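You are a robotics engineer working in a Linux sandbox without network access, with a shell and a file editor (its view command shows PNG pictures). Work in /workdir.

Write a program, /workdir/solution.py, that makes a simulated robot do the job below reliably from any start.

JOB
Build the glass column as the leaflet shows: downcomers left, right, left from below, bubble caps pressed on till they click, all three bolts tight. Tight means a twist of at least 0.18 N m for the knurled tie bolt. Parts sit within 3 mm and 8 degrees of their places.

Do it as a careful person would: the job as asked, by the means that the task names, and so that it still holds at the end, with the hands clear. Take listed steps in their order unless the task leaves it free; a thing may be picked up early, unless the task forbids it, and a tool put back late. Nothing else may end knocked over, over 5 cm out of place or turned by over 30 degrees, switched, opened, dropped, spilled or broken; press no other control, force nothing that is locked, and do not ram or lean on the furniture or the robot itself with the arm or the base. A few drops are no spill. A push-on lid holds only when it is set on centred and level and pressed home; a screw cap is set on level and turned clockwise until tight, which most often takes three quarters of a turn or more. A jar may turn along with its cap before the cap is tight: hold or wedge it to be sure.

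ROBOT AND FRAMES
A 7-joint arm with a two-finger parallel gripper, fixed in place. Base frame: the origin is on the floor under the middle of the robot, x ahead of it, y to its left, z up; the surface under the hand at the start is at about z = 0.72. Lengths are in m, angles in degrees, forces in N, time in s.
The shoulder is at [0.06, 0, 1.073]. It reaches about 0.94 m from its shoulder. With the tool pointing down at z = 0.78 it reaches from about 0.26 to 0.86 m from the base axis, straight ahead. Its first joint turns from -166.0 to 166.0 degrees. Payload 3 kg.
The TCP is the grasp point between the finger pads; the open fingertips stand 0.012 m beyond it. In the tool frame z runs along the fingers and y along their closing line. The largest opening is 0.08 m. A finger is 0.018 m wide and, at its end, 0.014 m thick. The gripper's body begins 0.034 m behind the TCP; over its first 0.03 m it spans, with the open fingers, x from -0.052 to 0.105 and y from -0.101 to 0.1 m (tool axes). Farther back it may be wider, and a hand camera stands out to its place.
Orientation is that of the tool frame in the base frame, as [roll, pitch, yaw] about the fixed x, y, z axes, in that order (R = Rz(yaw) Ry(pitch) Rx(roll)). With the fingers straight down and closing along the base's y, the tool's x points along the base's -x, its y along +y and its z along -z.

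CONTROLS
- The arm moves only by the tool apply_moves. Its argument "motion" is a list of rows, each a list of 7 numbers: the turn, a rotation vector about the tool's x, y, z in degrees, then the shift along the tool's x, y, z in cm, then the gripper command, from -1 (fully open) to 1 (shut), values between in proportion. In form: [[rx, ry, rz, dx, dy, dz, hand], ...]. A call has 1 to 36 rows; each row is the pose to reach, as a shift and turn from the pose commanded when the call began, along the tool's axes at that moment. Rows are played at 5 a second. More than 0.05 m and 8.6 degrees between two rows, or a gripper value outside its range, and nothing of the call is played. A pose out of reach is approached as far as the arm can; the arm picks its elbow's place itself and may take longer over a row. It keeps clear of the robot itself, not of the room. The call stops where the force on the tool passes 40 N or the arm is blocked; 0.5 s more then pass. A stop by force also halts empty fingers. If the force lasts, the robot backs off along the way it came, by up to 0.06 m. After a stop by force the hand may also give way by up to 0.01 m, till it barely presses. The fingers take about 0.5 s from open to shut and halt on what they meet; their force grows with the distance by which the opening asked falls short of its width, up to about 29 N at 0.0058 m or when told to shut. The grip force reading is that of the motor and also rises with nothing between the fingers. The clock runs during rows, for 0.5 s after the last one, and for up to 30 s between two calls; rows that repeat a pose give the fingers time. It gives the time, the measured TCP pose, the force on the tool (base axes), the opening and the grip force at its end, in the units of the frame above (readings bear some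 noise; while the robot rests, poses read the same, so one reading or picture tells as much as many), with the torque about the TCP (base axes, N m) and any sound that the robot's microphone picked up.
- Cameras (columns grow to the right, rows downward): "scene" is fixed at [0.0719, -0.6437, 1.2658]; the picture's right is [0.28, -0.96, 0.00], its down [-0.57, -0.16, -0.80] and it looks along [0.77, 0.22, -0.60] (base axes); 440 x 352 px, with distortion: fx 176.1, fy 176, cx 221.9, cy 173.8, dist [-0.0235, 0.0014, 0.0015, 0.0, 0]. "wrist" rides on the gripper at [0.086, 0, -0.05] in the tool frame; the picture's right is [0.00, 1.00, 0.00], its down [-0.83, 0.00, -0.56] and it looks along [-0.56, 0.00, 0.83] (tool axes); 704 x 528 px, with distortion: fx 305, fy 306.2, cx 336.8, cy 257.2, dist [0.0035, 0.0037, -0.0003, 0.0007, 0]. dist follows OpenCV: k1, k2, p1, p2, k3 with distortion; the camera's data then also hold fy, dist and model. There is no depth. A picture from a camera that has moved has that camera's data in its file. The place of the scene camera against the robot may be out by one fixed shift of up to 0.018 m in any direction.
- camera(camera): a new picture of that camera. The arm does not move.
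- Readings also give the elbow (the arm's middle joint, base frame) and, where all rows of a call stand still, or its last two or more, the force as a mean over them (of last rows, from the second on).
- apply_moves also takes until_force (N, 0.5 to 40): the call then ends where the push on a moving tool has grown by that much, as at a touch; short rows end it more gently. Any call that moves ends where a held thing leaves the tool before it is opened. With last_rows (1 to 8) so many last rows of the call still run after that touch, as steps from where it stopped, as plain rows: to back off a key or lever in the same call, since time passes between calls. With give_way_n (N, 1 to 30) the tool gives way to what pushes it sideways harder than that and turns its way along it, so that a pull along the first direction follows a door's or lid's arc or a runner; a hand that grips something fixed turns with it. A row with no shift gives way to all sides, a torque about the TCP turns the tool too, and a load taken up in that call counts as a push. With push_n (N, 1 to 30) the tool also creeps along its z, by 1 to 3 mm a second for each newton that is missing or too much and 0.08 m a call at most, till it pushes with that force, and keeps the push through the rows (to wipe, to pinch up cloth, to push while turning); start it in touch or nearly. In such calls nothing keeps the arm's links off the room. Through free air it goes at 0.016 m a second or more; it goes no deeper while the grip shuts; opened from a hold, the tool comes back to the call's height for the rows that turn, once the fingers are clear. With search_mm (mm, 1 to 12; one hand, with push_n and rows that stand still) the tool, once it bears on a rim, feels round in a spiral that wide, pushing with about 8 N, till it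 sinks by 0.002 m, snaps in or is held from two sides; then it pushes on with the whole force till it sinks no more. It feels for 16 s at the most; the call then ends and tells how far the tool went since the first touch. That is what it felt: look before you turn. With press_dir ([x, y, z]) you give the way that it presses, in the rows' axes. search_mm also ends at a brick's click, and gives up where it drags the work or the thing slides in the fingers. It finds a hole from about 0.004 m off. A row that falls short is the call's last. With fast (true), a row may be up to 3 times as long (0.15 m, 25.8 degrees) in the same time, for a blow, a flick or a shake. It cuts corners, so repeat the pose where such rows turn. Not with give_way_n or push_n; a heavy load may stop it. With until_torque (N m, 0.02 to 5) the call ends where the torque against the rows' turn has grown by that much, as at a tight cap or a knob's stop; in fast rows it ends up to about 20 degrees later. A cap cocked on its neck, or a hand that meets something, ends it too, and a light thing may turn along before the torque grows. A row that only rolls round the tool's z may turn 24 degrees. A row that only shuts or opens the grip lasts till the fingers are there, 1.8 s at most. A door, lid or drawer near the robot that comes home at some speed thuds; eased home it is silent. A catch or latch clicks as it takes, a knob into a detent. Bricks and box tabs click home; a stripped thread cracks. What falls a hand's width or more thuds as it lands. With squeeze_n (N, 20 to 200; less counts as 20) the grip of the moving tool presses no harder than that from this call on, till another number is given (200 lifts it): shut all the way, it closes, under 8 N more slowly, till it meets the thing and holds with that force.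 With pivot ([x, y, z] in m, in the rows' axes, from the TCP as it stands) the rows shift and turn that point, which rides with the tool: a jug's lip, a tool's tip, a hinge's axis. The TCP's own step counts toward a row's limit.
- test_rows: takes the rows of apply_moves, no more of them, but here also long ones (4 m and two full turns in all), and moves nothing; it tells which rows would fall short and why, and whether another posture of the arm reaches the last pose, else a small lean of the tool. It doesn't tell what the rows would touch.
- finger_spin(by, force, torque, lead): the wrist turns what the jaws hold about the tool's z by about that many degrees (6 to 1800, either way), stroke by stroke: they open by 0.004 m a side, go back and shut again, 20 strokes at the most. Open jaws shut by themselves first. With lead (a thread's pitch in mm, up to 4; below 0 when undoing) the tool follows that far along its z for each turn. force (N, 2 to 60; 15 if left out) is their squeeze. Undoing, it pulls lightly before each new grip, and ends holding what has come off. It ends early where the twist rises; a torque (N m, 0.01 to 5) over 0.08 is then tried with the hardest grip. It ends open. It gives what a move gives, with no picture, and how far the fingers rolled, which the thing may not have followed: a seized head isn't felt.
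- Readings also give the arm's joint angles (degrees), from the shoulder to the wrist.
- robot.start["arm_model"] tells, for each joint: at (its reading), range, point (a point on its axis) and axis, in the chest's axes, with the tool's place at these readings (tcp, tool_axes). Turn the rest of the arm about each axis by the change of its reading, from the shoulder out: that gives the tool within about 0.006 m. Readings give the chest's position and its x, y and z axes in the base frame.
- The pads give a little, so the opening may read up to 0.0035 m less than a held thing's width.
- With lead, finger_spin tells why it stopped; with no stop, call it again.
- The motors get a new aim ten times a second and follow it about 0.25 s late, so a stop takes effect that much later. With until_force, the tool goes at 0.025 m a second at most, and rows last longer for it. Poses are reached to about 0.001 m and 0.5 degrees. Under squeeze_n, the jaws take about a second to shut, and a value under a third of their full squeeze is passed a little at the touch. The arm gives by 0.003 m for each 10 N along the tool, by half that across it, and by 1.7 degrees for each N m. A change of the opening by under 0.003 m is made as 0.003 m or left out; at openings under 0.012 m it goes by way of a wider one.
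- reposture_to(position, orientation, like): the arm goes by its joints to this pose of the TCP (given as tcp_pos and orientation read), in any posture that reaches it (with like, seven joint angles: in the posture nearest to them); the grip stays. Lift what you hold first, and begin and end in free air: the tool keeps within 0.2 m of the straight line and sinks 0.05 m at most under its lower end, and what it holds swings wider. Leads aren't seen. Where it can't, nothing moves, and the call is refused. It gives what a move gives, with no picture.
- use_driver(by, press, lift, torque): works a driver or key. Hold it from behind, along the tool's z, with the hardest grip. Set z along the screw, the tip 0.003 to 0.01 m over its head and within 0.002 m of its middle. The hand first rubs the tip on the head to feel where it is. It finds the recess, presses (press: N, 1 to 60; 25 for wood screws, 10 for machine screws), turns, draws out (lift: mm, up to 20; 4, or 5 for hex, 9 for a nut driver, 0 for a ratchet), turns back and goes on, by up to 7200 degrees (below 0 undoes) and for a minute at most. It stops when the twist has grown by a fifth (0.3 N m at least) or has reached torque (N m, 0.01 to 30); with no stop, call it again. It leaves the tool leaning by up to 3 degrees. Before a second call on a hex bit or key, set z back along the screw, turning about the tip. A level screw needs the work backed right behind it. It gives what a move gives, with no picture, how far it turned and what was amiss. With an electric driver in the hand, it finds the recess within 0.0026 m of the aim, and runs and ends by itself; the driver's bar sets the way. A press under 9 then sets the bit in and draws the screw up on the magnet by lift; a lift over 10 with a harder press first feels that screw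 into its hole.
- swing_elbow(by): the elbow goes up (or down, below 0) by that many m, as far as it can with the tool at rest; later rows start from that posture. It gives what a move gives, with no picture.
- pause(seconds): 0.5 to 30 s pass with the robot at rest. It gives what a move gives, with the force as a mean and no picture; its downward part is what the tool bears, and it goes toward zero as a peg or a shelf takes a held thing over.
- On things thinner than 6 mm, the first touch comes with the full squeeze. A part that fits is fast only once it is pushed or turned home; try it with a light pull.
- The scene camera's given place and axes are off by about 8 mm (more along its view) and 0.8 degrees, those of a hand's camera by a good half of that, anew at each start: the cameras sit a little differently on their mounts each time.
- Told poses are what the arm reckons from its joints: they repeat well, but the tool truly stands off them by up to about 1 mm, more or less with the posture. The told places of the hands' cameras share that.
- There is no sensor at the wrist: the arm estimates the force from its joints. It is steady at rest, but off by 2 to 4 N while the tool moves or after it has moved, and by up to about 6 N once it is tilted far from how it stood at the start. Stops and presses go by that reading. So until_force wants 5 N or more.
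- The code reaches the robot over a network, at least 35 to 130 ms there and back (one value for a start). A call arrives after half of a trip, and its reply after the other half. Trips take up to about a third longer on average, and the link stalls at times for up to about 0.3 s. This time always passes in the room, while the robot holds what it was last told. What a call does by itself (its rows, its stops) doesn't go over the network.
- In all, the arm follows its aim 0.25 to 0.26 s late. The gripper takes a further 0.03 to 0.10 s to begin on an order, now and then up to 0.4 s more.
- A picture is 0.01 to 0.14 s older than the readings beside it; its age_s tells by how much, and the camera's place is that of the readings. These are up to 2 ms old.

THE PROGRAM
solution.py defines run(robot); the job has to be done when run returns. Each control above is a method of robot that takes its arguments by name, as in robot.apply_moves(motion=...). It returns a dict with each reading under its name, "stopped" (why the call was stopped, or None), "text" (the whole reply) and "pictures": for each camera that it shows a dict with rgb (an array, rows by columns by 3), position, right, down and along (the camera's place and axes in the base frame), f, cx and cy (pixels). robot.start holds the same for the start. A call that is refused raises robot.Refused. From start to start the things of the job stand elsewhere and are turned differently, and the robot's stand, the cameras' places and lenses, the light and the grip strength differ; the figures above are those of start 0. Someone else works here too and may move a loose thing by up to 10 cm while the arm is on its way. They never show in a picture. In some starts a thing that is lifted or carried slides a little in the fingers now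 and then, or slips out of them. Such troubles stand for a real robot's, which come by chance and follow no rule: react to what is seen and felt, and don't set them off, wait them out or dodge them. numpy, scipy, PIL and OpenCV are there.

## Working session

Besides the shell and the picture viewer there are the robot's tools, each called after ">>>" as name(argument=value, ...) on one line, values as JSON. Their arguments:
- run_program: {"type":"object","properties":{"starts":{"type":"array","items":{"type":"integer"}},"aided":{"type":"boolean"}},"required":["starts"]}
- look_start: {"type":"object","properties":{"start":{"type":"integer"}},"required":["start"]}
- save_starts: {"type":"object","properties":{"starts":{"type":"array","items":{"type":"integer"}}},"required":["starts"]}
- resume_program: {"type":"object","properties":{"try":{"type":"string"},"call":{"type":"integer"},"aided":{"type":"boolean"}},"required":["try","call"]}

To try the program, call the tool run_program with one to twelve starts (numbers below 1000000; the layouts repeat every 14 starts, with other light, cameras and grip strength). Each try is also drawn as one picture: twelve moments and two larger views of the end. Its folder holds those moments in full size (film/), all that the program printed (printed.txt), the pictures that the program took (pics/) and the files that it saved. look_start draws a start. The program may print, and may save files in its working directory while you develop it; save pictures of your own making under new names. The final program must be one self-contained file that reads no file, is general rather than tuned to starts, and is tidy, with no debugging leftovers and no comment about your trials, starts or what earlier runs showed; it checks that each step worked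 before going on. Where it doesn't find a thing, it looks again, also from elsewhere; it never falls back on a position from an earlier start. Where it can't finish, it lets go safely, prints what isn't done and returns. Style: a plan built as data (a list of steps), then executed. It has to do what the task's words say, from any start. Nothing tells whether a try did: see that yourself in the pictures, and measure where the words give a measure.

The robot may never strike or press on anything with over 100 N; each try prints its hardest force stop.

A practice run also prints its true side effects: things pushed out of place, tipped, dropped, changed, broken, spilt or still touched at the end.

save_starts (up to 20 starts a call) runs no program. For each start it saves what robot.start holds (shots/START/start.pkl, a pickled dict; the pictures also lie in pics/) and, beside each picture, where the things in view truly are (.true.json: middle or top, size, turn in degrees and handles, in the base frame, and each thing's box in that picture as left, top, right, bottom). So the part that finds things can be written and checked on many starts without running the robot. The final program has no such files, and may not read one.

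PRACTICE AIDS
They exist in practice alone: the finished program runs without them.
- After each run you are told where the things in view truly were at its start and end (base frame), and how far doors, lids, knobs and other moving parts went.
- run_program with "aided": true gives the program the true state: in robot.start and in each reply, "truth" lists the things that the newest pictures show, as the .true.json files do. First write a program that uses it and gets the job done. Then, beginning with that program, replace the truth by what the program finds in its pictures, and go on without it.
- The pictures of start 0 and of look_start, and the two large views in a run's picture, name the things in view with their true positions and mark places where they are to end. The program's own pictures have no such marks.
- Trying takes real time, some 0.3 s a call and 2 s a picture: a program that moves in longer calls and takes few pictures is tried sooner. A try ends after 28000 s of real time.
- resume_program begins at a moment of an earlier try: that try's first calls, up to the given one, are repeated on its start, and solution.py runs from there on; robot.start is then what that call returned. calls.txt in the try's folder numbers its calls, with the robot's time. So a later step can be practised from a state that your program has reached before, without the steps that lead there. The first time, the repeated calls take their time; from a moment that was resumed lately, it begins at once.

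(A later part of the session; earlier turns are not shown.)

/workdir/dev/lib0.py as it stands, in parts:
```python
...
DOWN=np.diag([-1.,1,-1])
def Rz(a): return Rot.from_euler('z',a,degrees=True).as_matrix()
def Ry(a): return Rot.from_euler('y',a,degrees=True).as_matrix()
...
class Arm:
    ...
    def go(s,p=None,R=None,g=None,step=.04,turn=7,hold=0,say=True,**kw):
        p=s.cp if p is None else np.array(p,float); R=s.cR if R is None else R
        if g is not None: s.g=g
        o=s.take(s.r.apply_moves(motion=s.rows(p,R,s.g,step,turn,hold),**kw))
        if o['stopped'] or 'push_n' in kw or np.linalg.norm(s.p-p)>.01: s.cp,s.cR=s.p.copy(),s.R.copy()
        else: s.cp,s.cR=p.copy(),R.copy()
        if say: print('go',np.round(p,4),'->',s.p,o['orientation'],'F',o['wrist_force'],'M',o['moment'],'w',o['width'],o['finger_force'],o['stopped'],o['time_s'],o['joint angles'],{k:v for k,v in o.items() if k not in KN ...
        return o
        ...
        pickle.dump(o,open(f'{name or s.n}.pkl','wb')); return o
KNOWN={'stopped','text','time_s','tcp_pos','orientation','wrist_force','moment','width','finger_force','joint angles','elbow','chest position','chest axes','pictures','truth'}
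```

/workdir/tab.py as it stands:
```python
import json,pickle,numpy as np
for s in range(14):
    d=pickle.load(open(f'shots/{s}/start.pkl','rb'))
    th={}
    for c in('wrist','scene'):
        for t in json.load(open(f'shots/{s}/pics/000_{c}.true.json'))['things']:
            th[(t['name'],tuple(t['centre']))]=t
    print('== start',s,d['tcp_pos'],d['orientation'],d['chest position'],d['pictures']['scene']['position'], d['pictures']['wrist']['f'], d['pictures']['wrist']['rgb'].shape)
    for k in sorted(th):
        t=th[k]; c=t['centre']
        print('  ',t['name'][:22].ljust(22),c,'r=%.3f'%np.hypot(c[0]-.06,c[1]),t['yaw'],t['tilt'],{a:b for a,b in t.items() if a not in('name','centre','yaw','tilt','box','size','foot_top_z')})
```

View /workdir/pics/a.png

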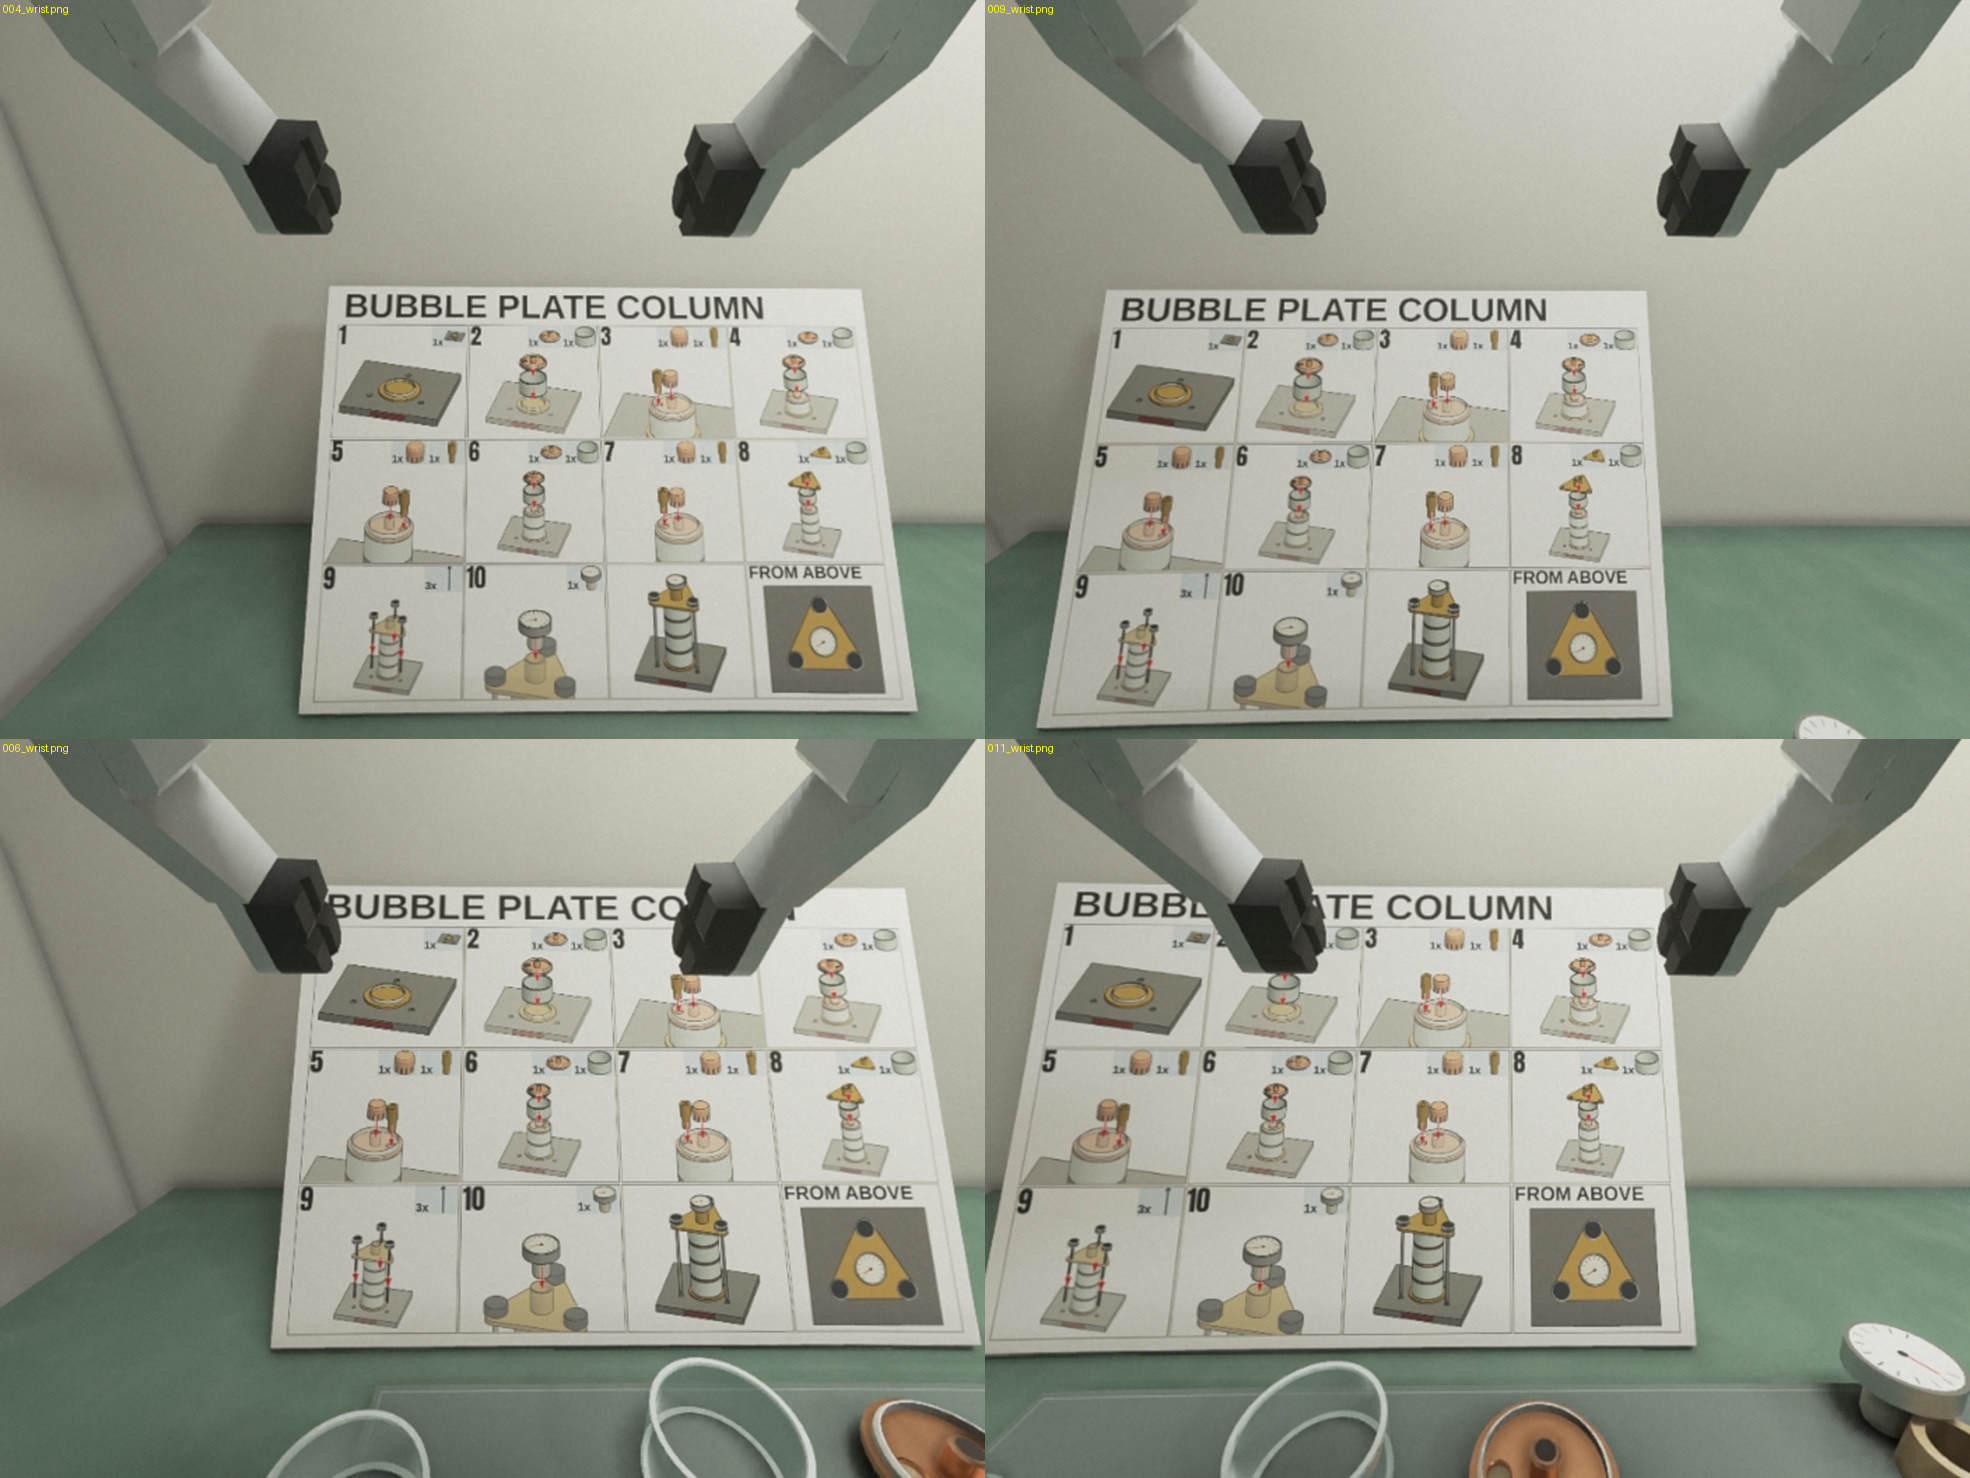

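View /workdir/pics/b.png

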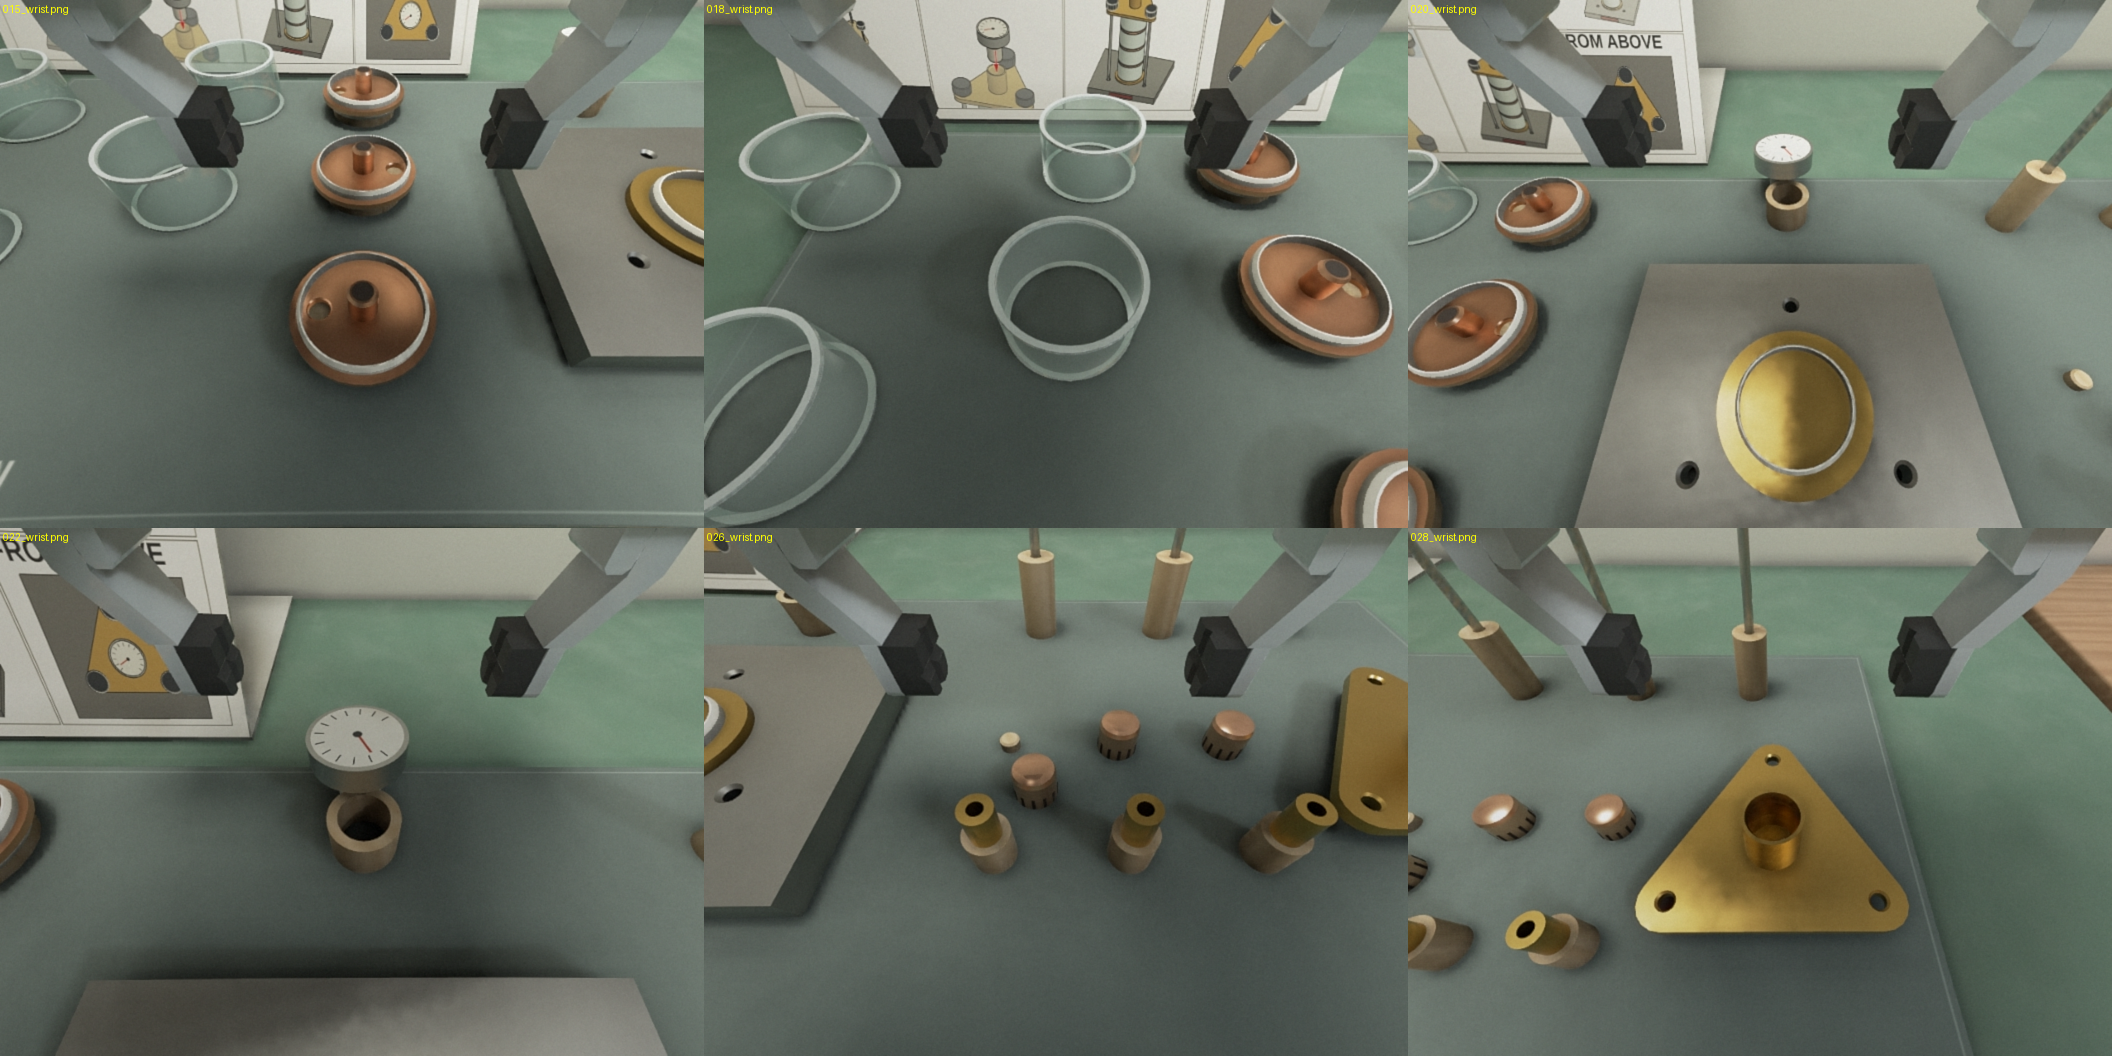

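```bash
cd /workdir; sed -i "s/'pictures','truth'}/'pictures','truth',\"joints allow a turn about the tool's z of\"}/" dev/lib0.py
cat dev/lib0.py > solution.py; cat >> solution.py <<'E'
def run(robot):
    a=Arm(robot)
    sc=robot.start['pictures']['scene']
    P=sc['position']+sc['along']*.3
    P[2]-=.04
    az=np.degrees(np.arctan2(sc['along'][1],sc['along'][0]))
    a.go([.45,0,1.15],say=False)
    Rv=Rz(az)@Ry(30)
    for k,y in enumerate((0,90,-90)):
        a.go(P-[0,0,.02],Rv@Rz(y)@DOWN,hold=2)
        pickle.dump((a.o,robot.camera(camera='scene')),open(f'h{k}.pkl','wb'))
        a.go(R=Rv@DOWN,say=False)
    a.go([.5,0,1.1],DOWN,say=False)
    C=np.array([.655,.11,.75])
    for yaw,lean,off in ((0,0,(0,0,.2)),(0,0,(.02,0,.08)),(0,0,(.03,0,.04)),(60,0,(0,0,.08)),(120,0,(0,0,.08)),(0,0,(0,0,.13)),(-60,0,(0,0,.08)),(-100,0,(0,0,.08)),(0,25,(0.05,0,.06)),(0,-15,(-.03,0,.1)),(0,0,(-.03,.08,.1)),(0,0,(-.03,-.05,.1))):
        a.go(C+off,Rz(yaw)@Ry(lean)@DOWN)
        for i in range(2):
            o=robot.pause(seconds=.5); print('   ',o['tcp_pos'],o['orientation'],o['wrist_force'])
        a.n+=1
        pickle.dump((o,robot.camera(camera='wrist')),open(f'c{a.n}.pkl','wb'))
    print('.'*1800)
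E
```

```text
(no output)
```

>>> run_program(starts=[7], aided=true)

```text
start 7: the program ran to its end; ended at 76 s after 59 calls; force stops 0; side effects: none; picture: runs/004_start7/film.png
truly, at the start (base frame, m): sight glass middle [0.753, 0.518, 0.749], turned 17.0 degrees; bubble plate middle [0.77, 0.28, 0.75], turned 90.0 degrees; brass downcomer middle [0.595, -0.04, 0.75], turned -90.0 degrees; sight glass middle [0.776, 0.373, 0.749], turned 28.0 degrees; bubble plate middle [0.68, 0.28, 0.75], turned -90.0 degrees; brass downcomer middle [0.595, -0.095, 0.75], turned -90.0 degrees; sight glass middle [0.631, 0.49, 0.749], turned -16.0 degrees; bubble plate middle [0.59, 0.28, 0.75], turned 90.0 degrees; brass downcomer middle [0.595, -0.15, 0.75], turned -90.0 degrees; sight glass middle [0.674, 0.386, 0.749], turned -36.0 degrees; three-lobed head flange middle [0.648, -0.235, 0.757], turned -90.0 degrees; dial thermometer middle [0.802, 0.112, 0.752], turned -3.0 degrees; bubble cap middle [0.626, -0.055, 0.741], turned -92.0 degrees; bubble cap middle [0.655, -0.095, 0.741], turned -90.0 degrees; bubble cap middle [0.655, -0.15, 0.741], turned -90.0 degrees; knurled tie bolt middle [0.77, -0.05, 0.821], turned -90.0 degrees
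truly, at the end (base frame, m): sight glass middle [0.753, 0.518, 0.749], turned 17.0 degrees; bubble plate middle [0.77, 0.28, 0.75], turned 90.0 degrees; brass downcomer middle [0.595, -0.04, 0.75], turned -90.0 degrees; sight glass middle [0.776, 0.373, 0.749], turned 28.0 degrees; bubble plate middle [0.68, 0.28, 0.75], turned -90.0 degrees; brass downcomer middle [0.595, -0.095, 0.75], turned -90.0 degrees; sight glass middle [0.631, 0.49, 0.749], turned -16.0 degrees; bubble plate middle [0.59, 0.28, 0.75], turned 90.0 degrees; sight glass middle [0.674, 0.386, 0.749], turned -36.0 degrees; three-lobed head flange middle [0.648, -0.235, 0.757], turned -90.0 degrees; dial thermometer middle [0.802, 0.112, 0.752], turned -3.0 degrees; bubble cap middle [0.626, -0.055, 0.741], turned -92.0 degrees; bubble cap middle [0.655, -0.095, 0.741], turned -90.0 degrees; bubble cap middle [0.655, -0.15, 0.741], turned -90.0 degrees; knurled tie bolt middle [0.77, -0.05, 0.821], turned -90.0 degrees; knurled tie bolt middle [0.77, -0.135, 0.821], turned -90.0 degrees
0.4, -0.2]
    [0.6244, 0.1101, 0.8491] [180.0, 14.8, 180.0] [2.5, 0.4, -0.3]
go [0.625 0.19  0.85 ] -> [0.6245 0.1899 0.8499] [-179.9, 0.0, -179.9] F [0.0, 0.3, 1.8] M [-0.24, 0.03, 0.16] w 0.0799 0.1 None 70.1 [38.5, 28.3, -20.1, 117.0, 15.4, 37.3, 8.2] {}
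    [0.6245, 0.19, 0.8499] [180.0, 0.0, -179.9] [0.0, 0.3, 1.7]
    [0.6245, 0.1899, 0.8498] [180.0, 0.0, -179.9] [-0.1, 0.2, 1.7]
go [0.625 0.06  0.85 ] -> [0.6244 0.0595 0.8492] [179.9, 0.0, -179.9] F [3.1, 0.0, 1.3] M [-0.04, 0.44, 0.07] w 0.0799 0.0 None 73.7 [28.0, 24.8, -21.6, 123.2, 16.0, 34.5, -5.1] {}
    [0.6246, 0.06, 0.8492] [180.0, 0.0, -179.9] [3.0, 0.2, 1.2]
    [0.6246, 0.06, 0.8493] [180.0, 0.0, -179.9] [3.0, 0.2, 1.3]
........................................................................................................................................................................................................................................................................................................................................................................................................................................................................................................................................................................................................................................................................................................................................................................................................................................................................................................................................................................................................................................................................................................................................................................................................................................................................................................................................................................................................................................................................................................................................................................................................................................................................................................................................................................................................................................................................
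```

>>> save_starts(starts=[14,15,23,140,1401,99999])

```text
shots/14: start.pkl, pics/000_scene.true.json, pics/000_wrist.true.json
shots/15: start.pkl, pics/000_scene.true.json, pics/000_wrist.true.json
shots/23: start.pkl, pics/000_scene.true.json, pics/000_wrist.true.json
shots/140: start.pkl, pics/000_scene.true.json, pics/000_wrist.true.json
shots/1401: start.pkl, pics/000_scene.true.json, pics/000_wrist.true.json
shots/99999: start.pkl, pics/000_scene.true.json, pics/000_wrist.true.json
```

```bash
cd /workdir; cut -c1-200 runs/004_start7/printed.txt | head -24; sed -i 's/for s in range(14)/import sys\nfor s in sys.argv[1:]/' tab.py; python3 tab.py 14 140 15 1401 23 99999| grep -E "==|thermo|flang|cap"; python3 -c "
import pickle
from PIL import Image
for s in (0,1,7,14,15,23,140):
    p=pickle.load(open(f'shots/{s}/start.pkl','rb'));w=p['pictures']['wrist']
    print(s,w['f'],w['fy'],w['cx'],w['cy'],w['dist'],w['position']-p['tcp_pos'],w['along'],w['right'])
W=Image.new('RGB',(660*3,528))
for k in range(3):
    o,c=pickle.load(open(f'runs/004_start7/h{k}.pkl','rb'))
    W.paste(Image.fromarray(c['pictures']['scene']['rgb']).crop((110,10,330,186+30)).resize((660,618),Image.LANCZOS).crop((0,60,660,588)),(660*k,0))
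W.save('pics/a.png')
"
```

```text
go [ 0.3163 -0.3906  1.0645] -> [ 0.3157 -0.3902  1.0644] [179.9, -29.8, -157.8] F [0.1, 0.5, -1.0] M [-0.18, 0.07, 0.04] w 0.0799 0.1 None 5.6 [18.4, -15.2, -60.9, 127.2, -40.0, 79.9, -47.9] {'mean f
go [ 0.3163 -0.3906  1.0645] -> [ 0.3159 -0.3903  1.0642] [150.2, -0.1, -67.7] F [0.8, -0.1, -0.5] M [-0.11, 0.25, -0.04] w 0.0799 0.0 None 10.0 [31.8, -25.2, -70.5, 126.3, -47.8, 86.4, -132.0] {'mean
go [ 0.3163 -0.3906  1.0645] -> [ 0.3159 -0.3906  1.0634] [-150.1, -0.2, 112.3] F [1.3, 0.0, 0.5] M [-0.01, 0.16, -0.07] w 0.0799 0.0 None 17.0 [7.3, -11.3, -51.2, 127.6, -36.5, 77.3, 39.3] {'mean for
go [0.655 0.11  0.95 ] -> [0.655  0.1099 0.9492] [180.0, -0.1, 180.0] F [0.9, 0.5, 0.1] M [-0.09, 0.27, 0.03] w 0.0799 0.0 None 25.0 [36.8, 20.0, -28.0, 113.4, 12.2, 49.5, 2.4] {}
    [0.6547, 0.1099, 0.9494] [-180.0, 0.1, 180.0] [0.5, 0.6, -0.5]
    [0.6547, 0.1099, 0.9494] [-180.0, 0.1, 180.0] [0.5, 0.6, -0.5]
go [0.675 0.11  0.83 ] -> [0.6753 0.1105 0.83  ] [-180.0, 0.0, 180.0] F [1.8, 0.2, -0.6] M [-0.12, 0.25, -0.07] w 0.0799 0.0 None 28.7 [31.0, 35.1, -21.6, 109.7, 19.8, 38.7, -2.6] {}
    [0.6749, 0.1105, 0.8298] [-180.0, 0.1, 180.0] [1.4, 0.6, -0.9]
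    [0.6749, 0.1105, 0.8297] [-180.0, 0.1, 180.0] [1.4, 0.5, -0.8]
go [0.685 0.11  0.79 ] -> [0.685  0.1101 0.7892] [-180.0, 0.0, 180.0] F [1.2, 1.8, 0.5] M [-0.17, 0.18, 0.08] w 0.0799 0.0 None 31.9 [28.7, 41.0, -19.3, 106.3, 21.5, 36.3, -3.7] {}
    [0.6846, 0.1102, 0.7893] [-180.0, 0.1, 180.0] [1.6, 2.1, 0.5]
    [0.6846, 0.1102, 0.7893] [-180.0, 0.1, 180.0] [1.6, 2.1, 0.6]
go [0.655 0.11  0.83 ] -> [0.6548 0.1102 0.8289] [-180.0, 0.0, -119.9] F [0.1, -1.2, 0.2] M [0.13, 0.15, 0.03] w 0.0799 0.0 None 36.5 [20.4, 30.7, -9.9, 114.9, 8.8, 35.2, -55.4] {}
    [0.6548, 0.11, 0.8296] [179.9, 0.0, -120.1] [0.3, 0.0, -0.2]
    [0.6548, 0.11, 0.8296] [179.9, 0.0, -120.1] [0.3, 0.0, -0.2]
go [0.655 0.11  0.83 ] -> [0.6552 0.1103 0.8296] [-180.0, 0.0, -60.1] F [2.3, 0.0, 1.1] M [-0.04, 0.37, 0.01] w 0.0799 0.1 None 41.3 [9.9, 30.2, 0.5, 115.0, -0.5, 34.8, -109.0] {}
    [0.6551, 0.1104, 0.8296] [-180.0, -0.1, -60.0] [2.3, -0.6, 0.9]
    [0.6551, 0.1104, 0.8295] [-180.0, 0.0, -60.0] [2.3, -0.6, 0.8]
go [0.655 0.11  0.88 ] -> [0.6549 0.1101 0.8794] [179.9, 0.0, 180.0] F [0.8, 1.3, -0.7] M [-0.33, 0.21, 0.01] w 0.0799 0.0 None 47.8 [31.3, 26.3, -21.5, 115.0, 14.5, 41.2, 0.9] {}
    [0.6549, 0.11, 0.8795] [179.9, 0.0, 179.9] [0.6, 1.2, -0.4]
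    [0.6549, 0.11, 0.8795] [179.9, 0.0, 179.9] [0.7, 1.2, -0.5]
go [0.655 0.11  0.83 ] -> [0.6548 0.1098 0.8293] [179.9, 0.1, 119.7] F [0.6, -1.2, 1.1] M [0.01, 0.21, 0.06] w 0.0799 0.1 None 52.4 [40.3, 34.7, -30.2, 114.0, 27.6, 38.2, 52.7] {}
    [0.6547, 0.1101, 0.8293] [179.9, 0.0, 119.9] [0.7, -1.1, 1.3]
    [0.6547, 0.1101, 0.8292] [179.9, 0.0, 119.9] [0.7, -1.2, 1.4]
== start 14 [0.5263, -0.137, 1.1268] [-179.9, 0.1, -180.0] [-0.0001, 0.0, 1.0731] [ 0.2346 -0.4962  1.4186] 305.0 (528, 704, 3)
   bubble cap             [0.413, -0.611, 0.741] r=0.706 65.0 0 {}
   bubble cap             [0.431, -0.495, 0.741] r=0.619 -135.0 0 {}
   bubble cap             [0.51, -0.47, 0.741] r=0.651 -129.0 0 {}
   dial thermometer       [0.348, -0.358, 0.736] r=0.459 160.0 65 {}
   three-lobed head flang [0.327, -0.589, 0.757] r=0.647 -135.0 0 {}
== start 140 [0.362, -0.323, 1.1086] [-180.0, 0.0, 180.0] [-0.0, 0.0001, 1.073] [0.0544 0.4764 1.4274] 305.0 (528, 704, 3)
   bubble cap             [0.413, -0.611, 0.741] r=0.706 65.0 0 {}
   bubble cap             [0.431, -0.495, 0.741] r=0.619 -135.0 0 {}
   bubble cap             [0.51, -0.47, 0.741] r=0.651 -129.0 0 {}
   dial thermometer       [0.348, -0.358, 0.736] r=0.459 160.0 65 {}
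   three-lobed head flang [0.327, -0.589, 0.757] r=0.647 -135.0 0 {}
== start 15 [0.4812, 0.1591, 1.1339] [180.0, 0.0, 180.0] [0.0002, -0.0001, 1.073] [0.0727 0.6372 1.2714] 305.0 (528, 704, 3)
   bubble cap             [0.64, -0.094, 0.741] r=0.588 -168.0 0 {}
   bubble cap             [0.738, -0.177, 0.741] r=0.701 -37.0 0 {}
   bubble cap             [0.749, -0.011, 0.741] r=0.689 -17.0 0 {}
   dial thermometer       [0.812, 0.043, 0.751] r=0.753 -88.0 0 {}
   three-lobed head flang [0.648, -0.235, 0.757] r=0.633 -90.0 0 {}
== start 1401 [0.4213, 0.2401, 1.0721] [-180.0, -0.1, 180.0] [-0.0, -0.0001, 1.073] [ 0.2307 -0.4819  1.4237] 305.0 (528, 704, 3)
   bubble cap             [0.64, -0.094, 0.741] r=0.588 -168.0 0 {}
   bubble cap             [0.738, -0.177, 0.741] r=0.701 -37.0 0 {}
   bubble cap             [0.749, -0.011, 0.741] r=0.689 -17.0 0 {}
   dial thermometer       [0.812, 0.043, 0.751] r=0.753 -88.0 0 {}
   three-lobed head flang [0.648, -0.235, 0.757] r=0.633 -90.0 0 {}
== start 23 [0.4758, -0.0505, 1.0454] [-180.0, 0.0, -180.0] [-0.0001, -0.0001, 1.0729] [ 0.2294 -0.6395  1.4181] 305.0 (528, 704, 3)
   bubble cap             [0.286, -0.64, 0.741] r=0.679 -135.0 0 {}
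   bubble cap             [0.325, -0.601, 0.741] r=0.657 -135.0 0 {}
   bubble cap             [0.364, -0.562, 0.741] r=0.639 -135.0 0 {}
   dial thermometer       [0.575, -0.576, 0.751] r=0.773 156.0 0 {}
   three-lobed head flang [0.221, -0.695, 0.757] r=0.713 -135.0 0 {}
== start 99999 [0.3283, -0.2113, 1.0718] [179.9, -0.2, 179.9] [0.0001, -0.0, 1.0731] [ 0.4092 -0.6262  1.27  ] 305.0 (528, 704, 3)
   bubble cap             [0.637, -0.015, 0.741] r=0.577 -13.0 0 {}
   bubble cap             [0.655, -0.15, 0.741] r=0.614 -90.0 0 {}
   bubble cap             [0.655, -0.095, 0.741] r=0.603 -90.0 0 {}
   dial thermometer       [0.5, -0.062, 0.736] r=0.444 95.0 65 {}
   three-lobed head flang [0.648, -0.235, 0.757] r=0.633 -90.0 0 {}
0 305.0 306.2 336.8 257.2 [ 0.0035  0.0037 -0.0003  0.0007  0.    ] [-0.0866  0.0007  0.0512] [ 5.619e-01  6.000e-04 -8.272e-01] [3.e-04 1.e+00 1.e-03]
1 305.0 306.2 336.8 257.2 [ 0.0035  0.0037 -0.0003  0.0007  0.    ] [-0.0866 -0.001   0.051 ] [ 5.630e-01  3.000e-04 -8.265e-01] [-4.e-04  1.e+00 -1.e-04]
7 305.0 306.2 336.8 257.2 [ 0.0035  0.0037 -0.0003  0.0007  0.    ] [-0.0867  0.0012  0.0511] [ 0.5623  0.0012 -0.827 ] [0.0017 1.     0.0025]
14 305.0 306.2 336.8 257.2 [ 0.0035  0.0037 -0.0003  0.0007  0.    ] [-8.46e-02 -1.00e-04  5.09e-02] [ 0.5631 -0.0025 -0.8264] [ 6.0e-04  1.0e+00 -2.6e-03]
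15 305.0 306.2 336.8 257.2 [ 0.0035  0.0037 -0.0003  0.0007  0.    ] [-0.0853 -0.0002  0.0511] [ 5.625e-01 -1.000e-04 -8.268e-01] [-4.e-04  1.e+00 -5.e-04]
23 305.0 306.2 336.8 257.2 [ 0.0035  0.0037 -0.0003  0.0007  0.    ] [-0.085  -0.0002  0.051 ] [ 0.5617 -0.0019 -0.8274] [ 0.0013  1.     -0.0015]
140 305.0 306.2 336.8 257.2 [ 0.0035  0.0037 -0.0003  0.0007  0.    ] [-0.086   0.0013  0.0507] [ 5.622e-01 -2.000e-04 -8.270e-01] [5.e-04 1.e+00 1.e-04]
```

View /workdir/pics/a.png

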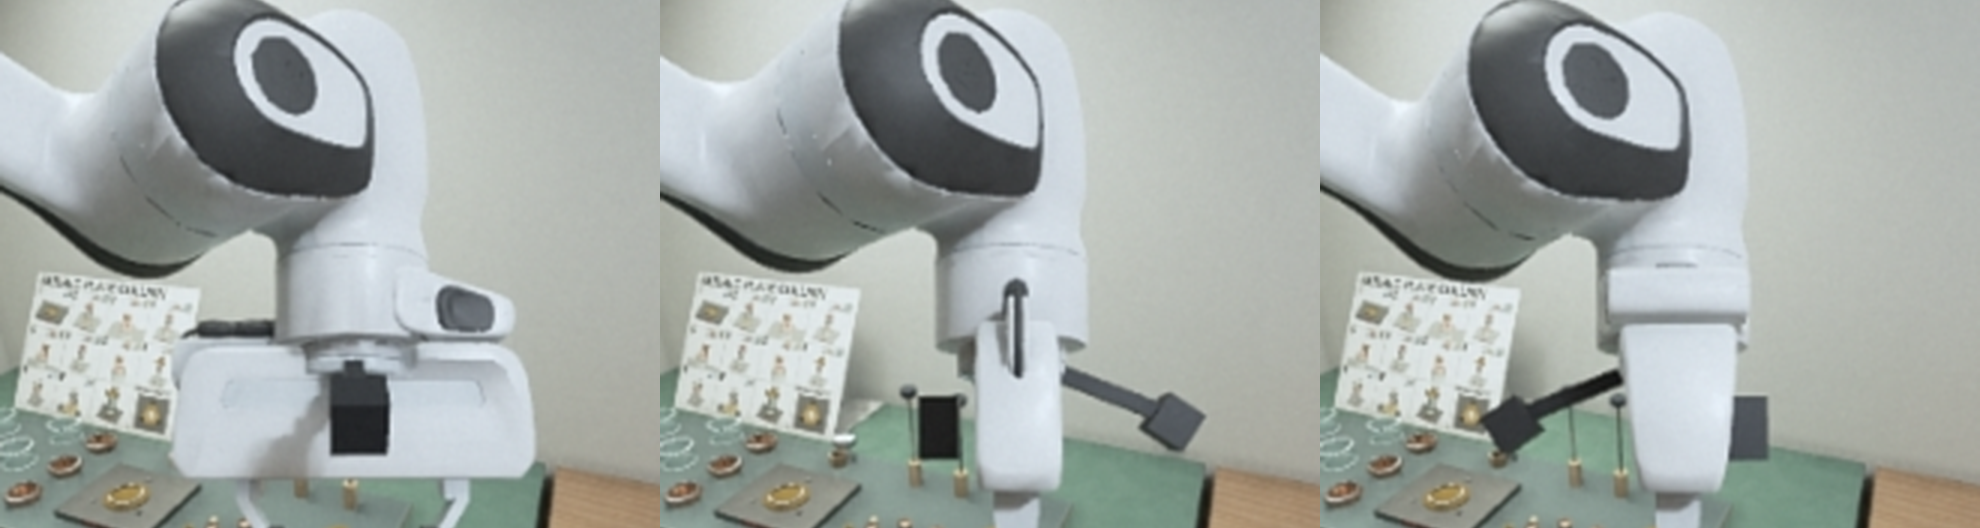

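```bash
cd /workdir; cat > dev/vis.py <<'E'
import numpy as np, cv2, pickle
from scipy.spatial.transform import Rotation as Rot
def camof(p):
    R=np.array([p['right'],p['down'],p['along']]).T
    u,_,v=np.linalg.svd(R); return np.array(p['position'],float),u@v
def proj(p,X,pose=None):
    c,R=pose or camof(p)
    q=(np.asarray(X)-c)@R; x,y=q[...,0]/q[...,2],q[...,1]/q[...,2]
    k1,k2,p1,p2,k3=p['dist']; r=x*x+y*y; g=1+r*(k1+r*(k2+r*k3))
    return np.stack([p['f']*(x*g+2*p1*x*y+p2*(r+2*x*x))+p['cx'],p['fy']*(y*g+p1*(r+2*y*y)+2*p2*x*y)+p['cy']],-1)
def rect(p,o,ex,ey,xr,yr,res,pose=None,grid=None):
    xs=np.arange(xr[0],xr[1],res); ys=np.arange(yr[0],yr[1],res)
    X=np.array(o)+xs[None,:,None]*np.array(ex)+ys[:,None,None]*np.array(ey)
    uv=proj(p,X,pose).astype(np.float32)
    im=cv2.remap(p['rgb'],uv[...,0],uv[...,1],cv2.INTER_CUBIC)
    if grid:
        ov=im.copy()
        for g in np.arange(np.ceil(xr[0]/grid)*grid,xr[1],grid):
            i=int(round((g-xr[0])/res)); cv2.line(ov,(i,0),(i,9999),(255,0,0),1); cv2.putText(im,'%d'%round(g*1000),(i+1,10),0,.33,(255,255,0))
        for g in np.arange(np.ceil(yr[0]/grid)*grid,yr[1],grid):
            i=int(round((g-yr[0])/res)); cv2.line(ov,(0,i),(9999,i),(255,0,0),1); cv2.putText(im,'%d'%round(g*1000),(1,i-1),0,.33,(255,255,0))
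        im=cv2.addWeighted(im,.7,ov,.3,0)
    return im
def save(f,im): cv2.imwrite(f,np.ascontiguousarray(im[...,::-1]))
def toolof(o): return np.array(o['tcp_pos']),Rot.from_euler('xyz',o['orientation'],degrees=True).as_matrix()
E
cd dev; python3 -c "
from vis import *
ims=[]
for k in range(3):
    o,c=pickle.load(open(f'../runs/004_start7/h{k}.pkl','rb')); t,R=toolof(o)
    ims.append(rect(c['pictures']['scene'],t,R[:,1] if k==0 else R[:,0],R[:,2],(-.13,.13),(-.3,.03),.0004,grid=.02))
save('../pics/a.png',np.hstack(ims))
print(o['text'])
"
```

```text
time_s: 17.0
tcp_pos: [0.3159, -0.3906, 1.0634]
orientation: [-150.1, -0.2, 112.3]
wrist_force: [1.3, 0.0, 0.5]
mean force: [1.1, 0.33, 0.17]
moment: [-0.01, 0.16, -0.07]
width: 0.0799
finger_force: 0.0
joint angles: [7.3, -11.3, -51.2, 127.6, -36.5, 77.3, 39.3]
elbow: [0.0572, -0.0651, 1.3931]
joints allow a turn about the tool's z of: [80.0, -270.0]
chest position: [-0.0001, 0.0002, 1.073]
chest axes: [[1.0, 0.0, 0.0], [0.0, 1.0, 0.0], [0.0, 0.0, 1.0]]
```

View /workdir/pics/a.png

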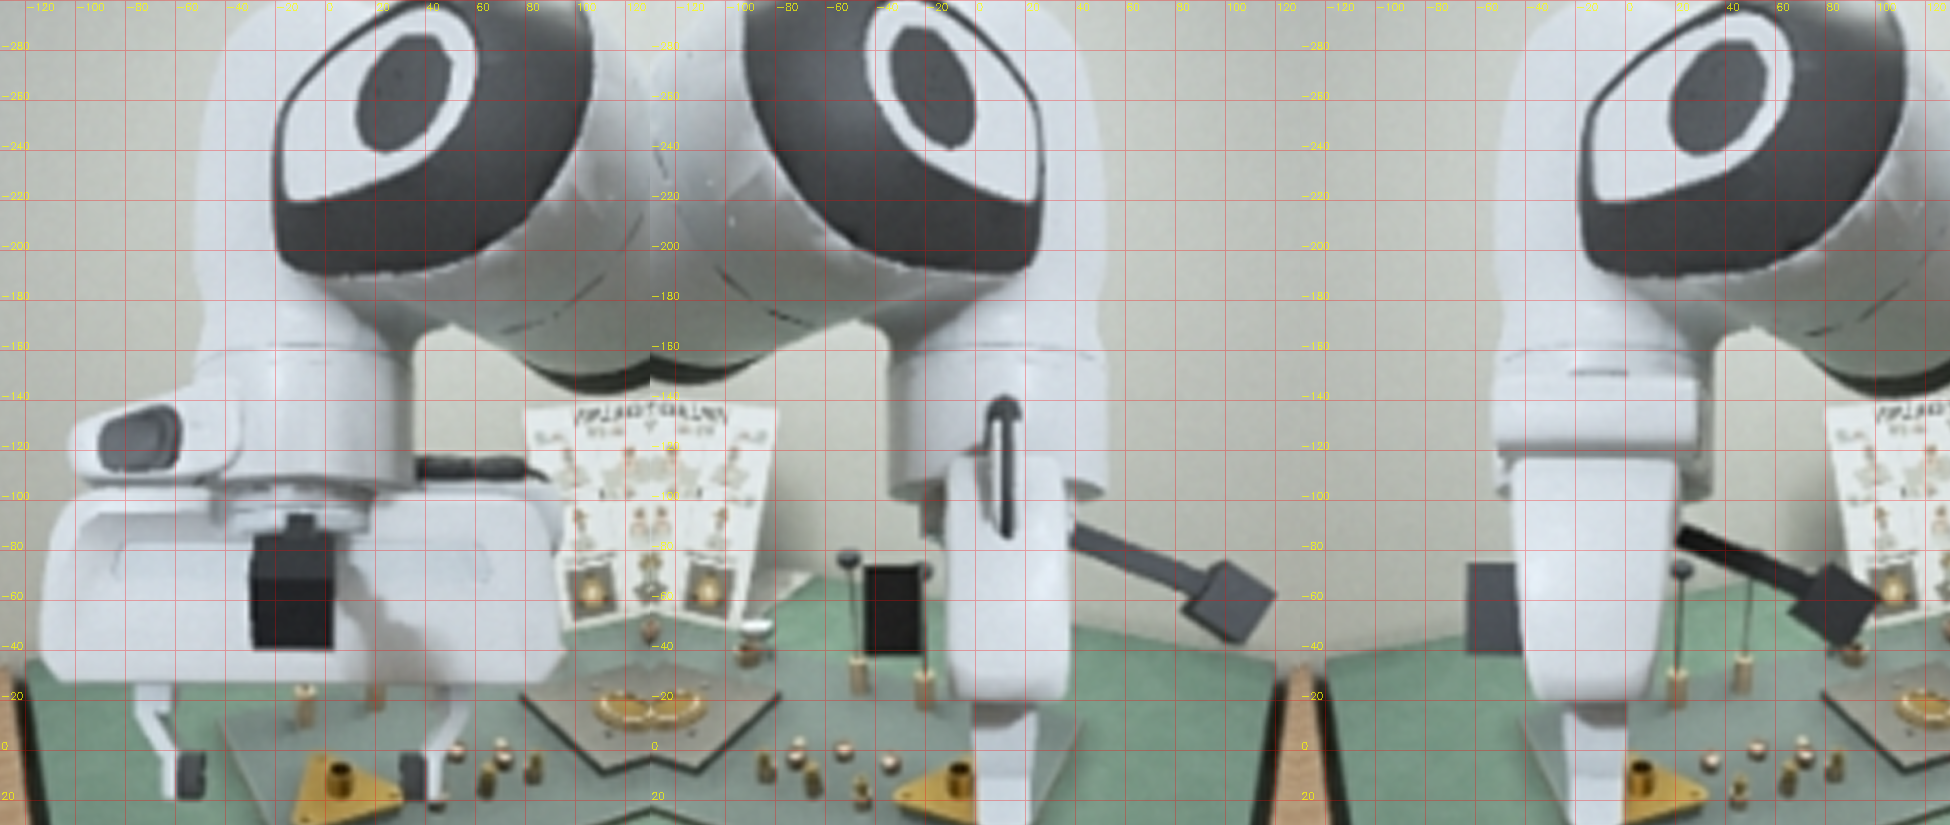

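```bash
cd /workdir/dev; python3 -c "
from vis import *
def L(f):
    d=pickle.load(open(f,'rb')); d=d[1] if isinstance(d,tuple) else d
    return d
def crop(f,x,y,w,h,s):
    im=L(f)['pictures']['wrist']['rgb'][::-1,::-1]
    return cv2.resize(im[y:y+h,x:x+w],None,fx=s,fy=s,interpolation=cv2.INTER_CUBIC)
r3='../runs/003_start7/';r4='../runs/004_start7/'
a=np.hstack([crop(r4+'c3.pkl',170,200,400,300,2),crop(r3+'7.pkl',265,240,200,150,4)])
b=np.hstack([crop(r3+'7.pkl',504,140,200,150,4),crop(r3+'7.pkl',265,65,200,150,4)])
save('../pics/a.png',np.vstack([a,b]))
for f in range(1,15):
  for t in L(r3+'%d.pkl'%f)['truth']:
    if 'board' in t['name'] or len(t)>6: print(f,t)
"
```

```text
10 {'name': 'column kit board', 'centre': [0.67, 0.11, 0.748], 'size': [0.84, 0.3, 0.057], 'yaw': -90.0, 'tilt': 0, 'foot_top_z': [0.72, 0.777]}
14 {'name': 'column kit board', 'centre': [0.67, 0.11, 0.748], 'size': [0.84, 0.3, 0.057], 'yaw': -90.0, 'tilt': 0, 'foot_top_z': [0.72, 0.777]}
```

View /workdir/pics/a.png

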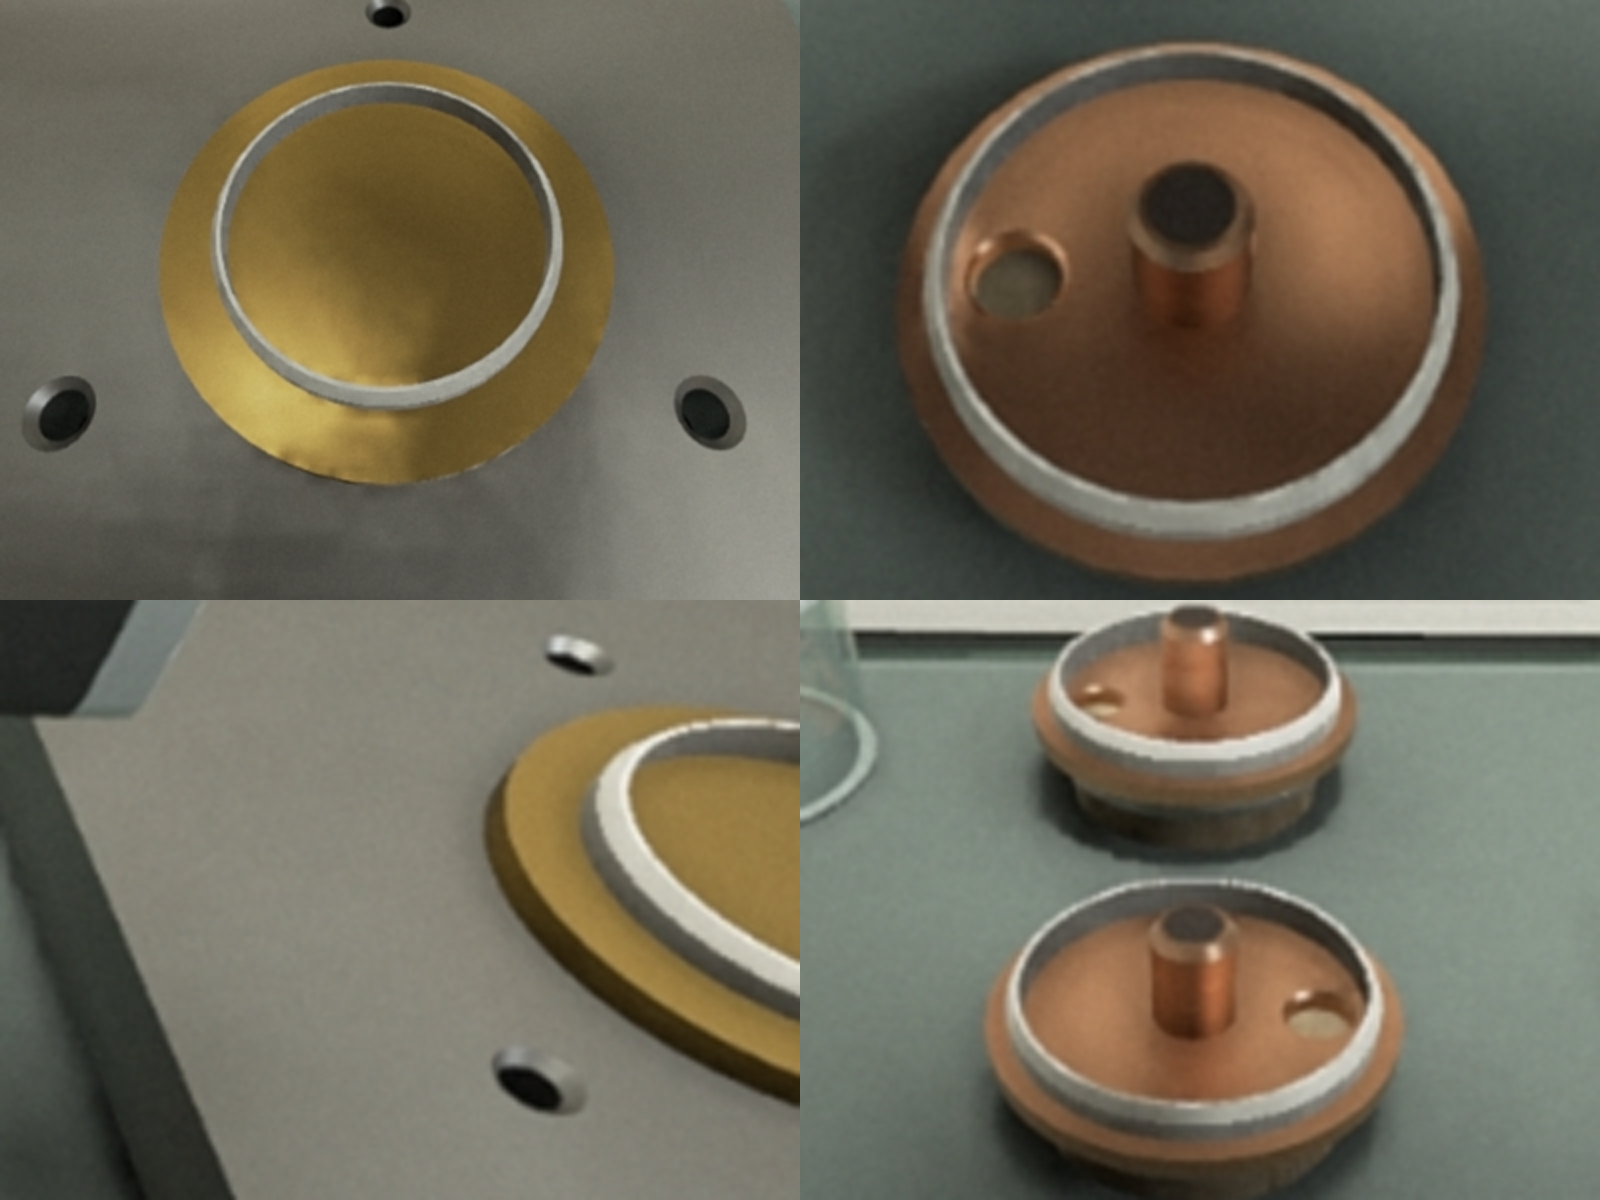

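```bash
cd /workdir/dev; python3 -c "
from vis import *
ims=[]
for k in (1,5,8):
    p=pickle.load(open(f'../runs/004_start7/c{k}.pkl','rb'))[1]['pictures']['wrist']
    ims.append(rect(p,[.67,.11,.747],[0,-1,0],[-1,0,0],(-.11,.11),(-.1,.12),.00035,grid=.02))
save('../pics/a.png',np.hstack(ims))
"
```

```text
(no output)
```

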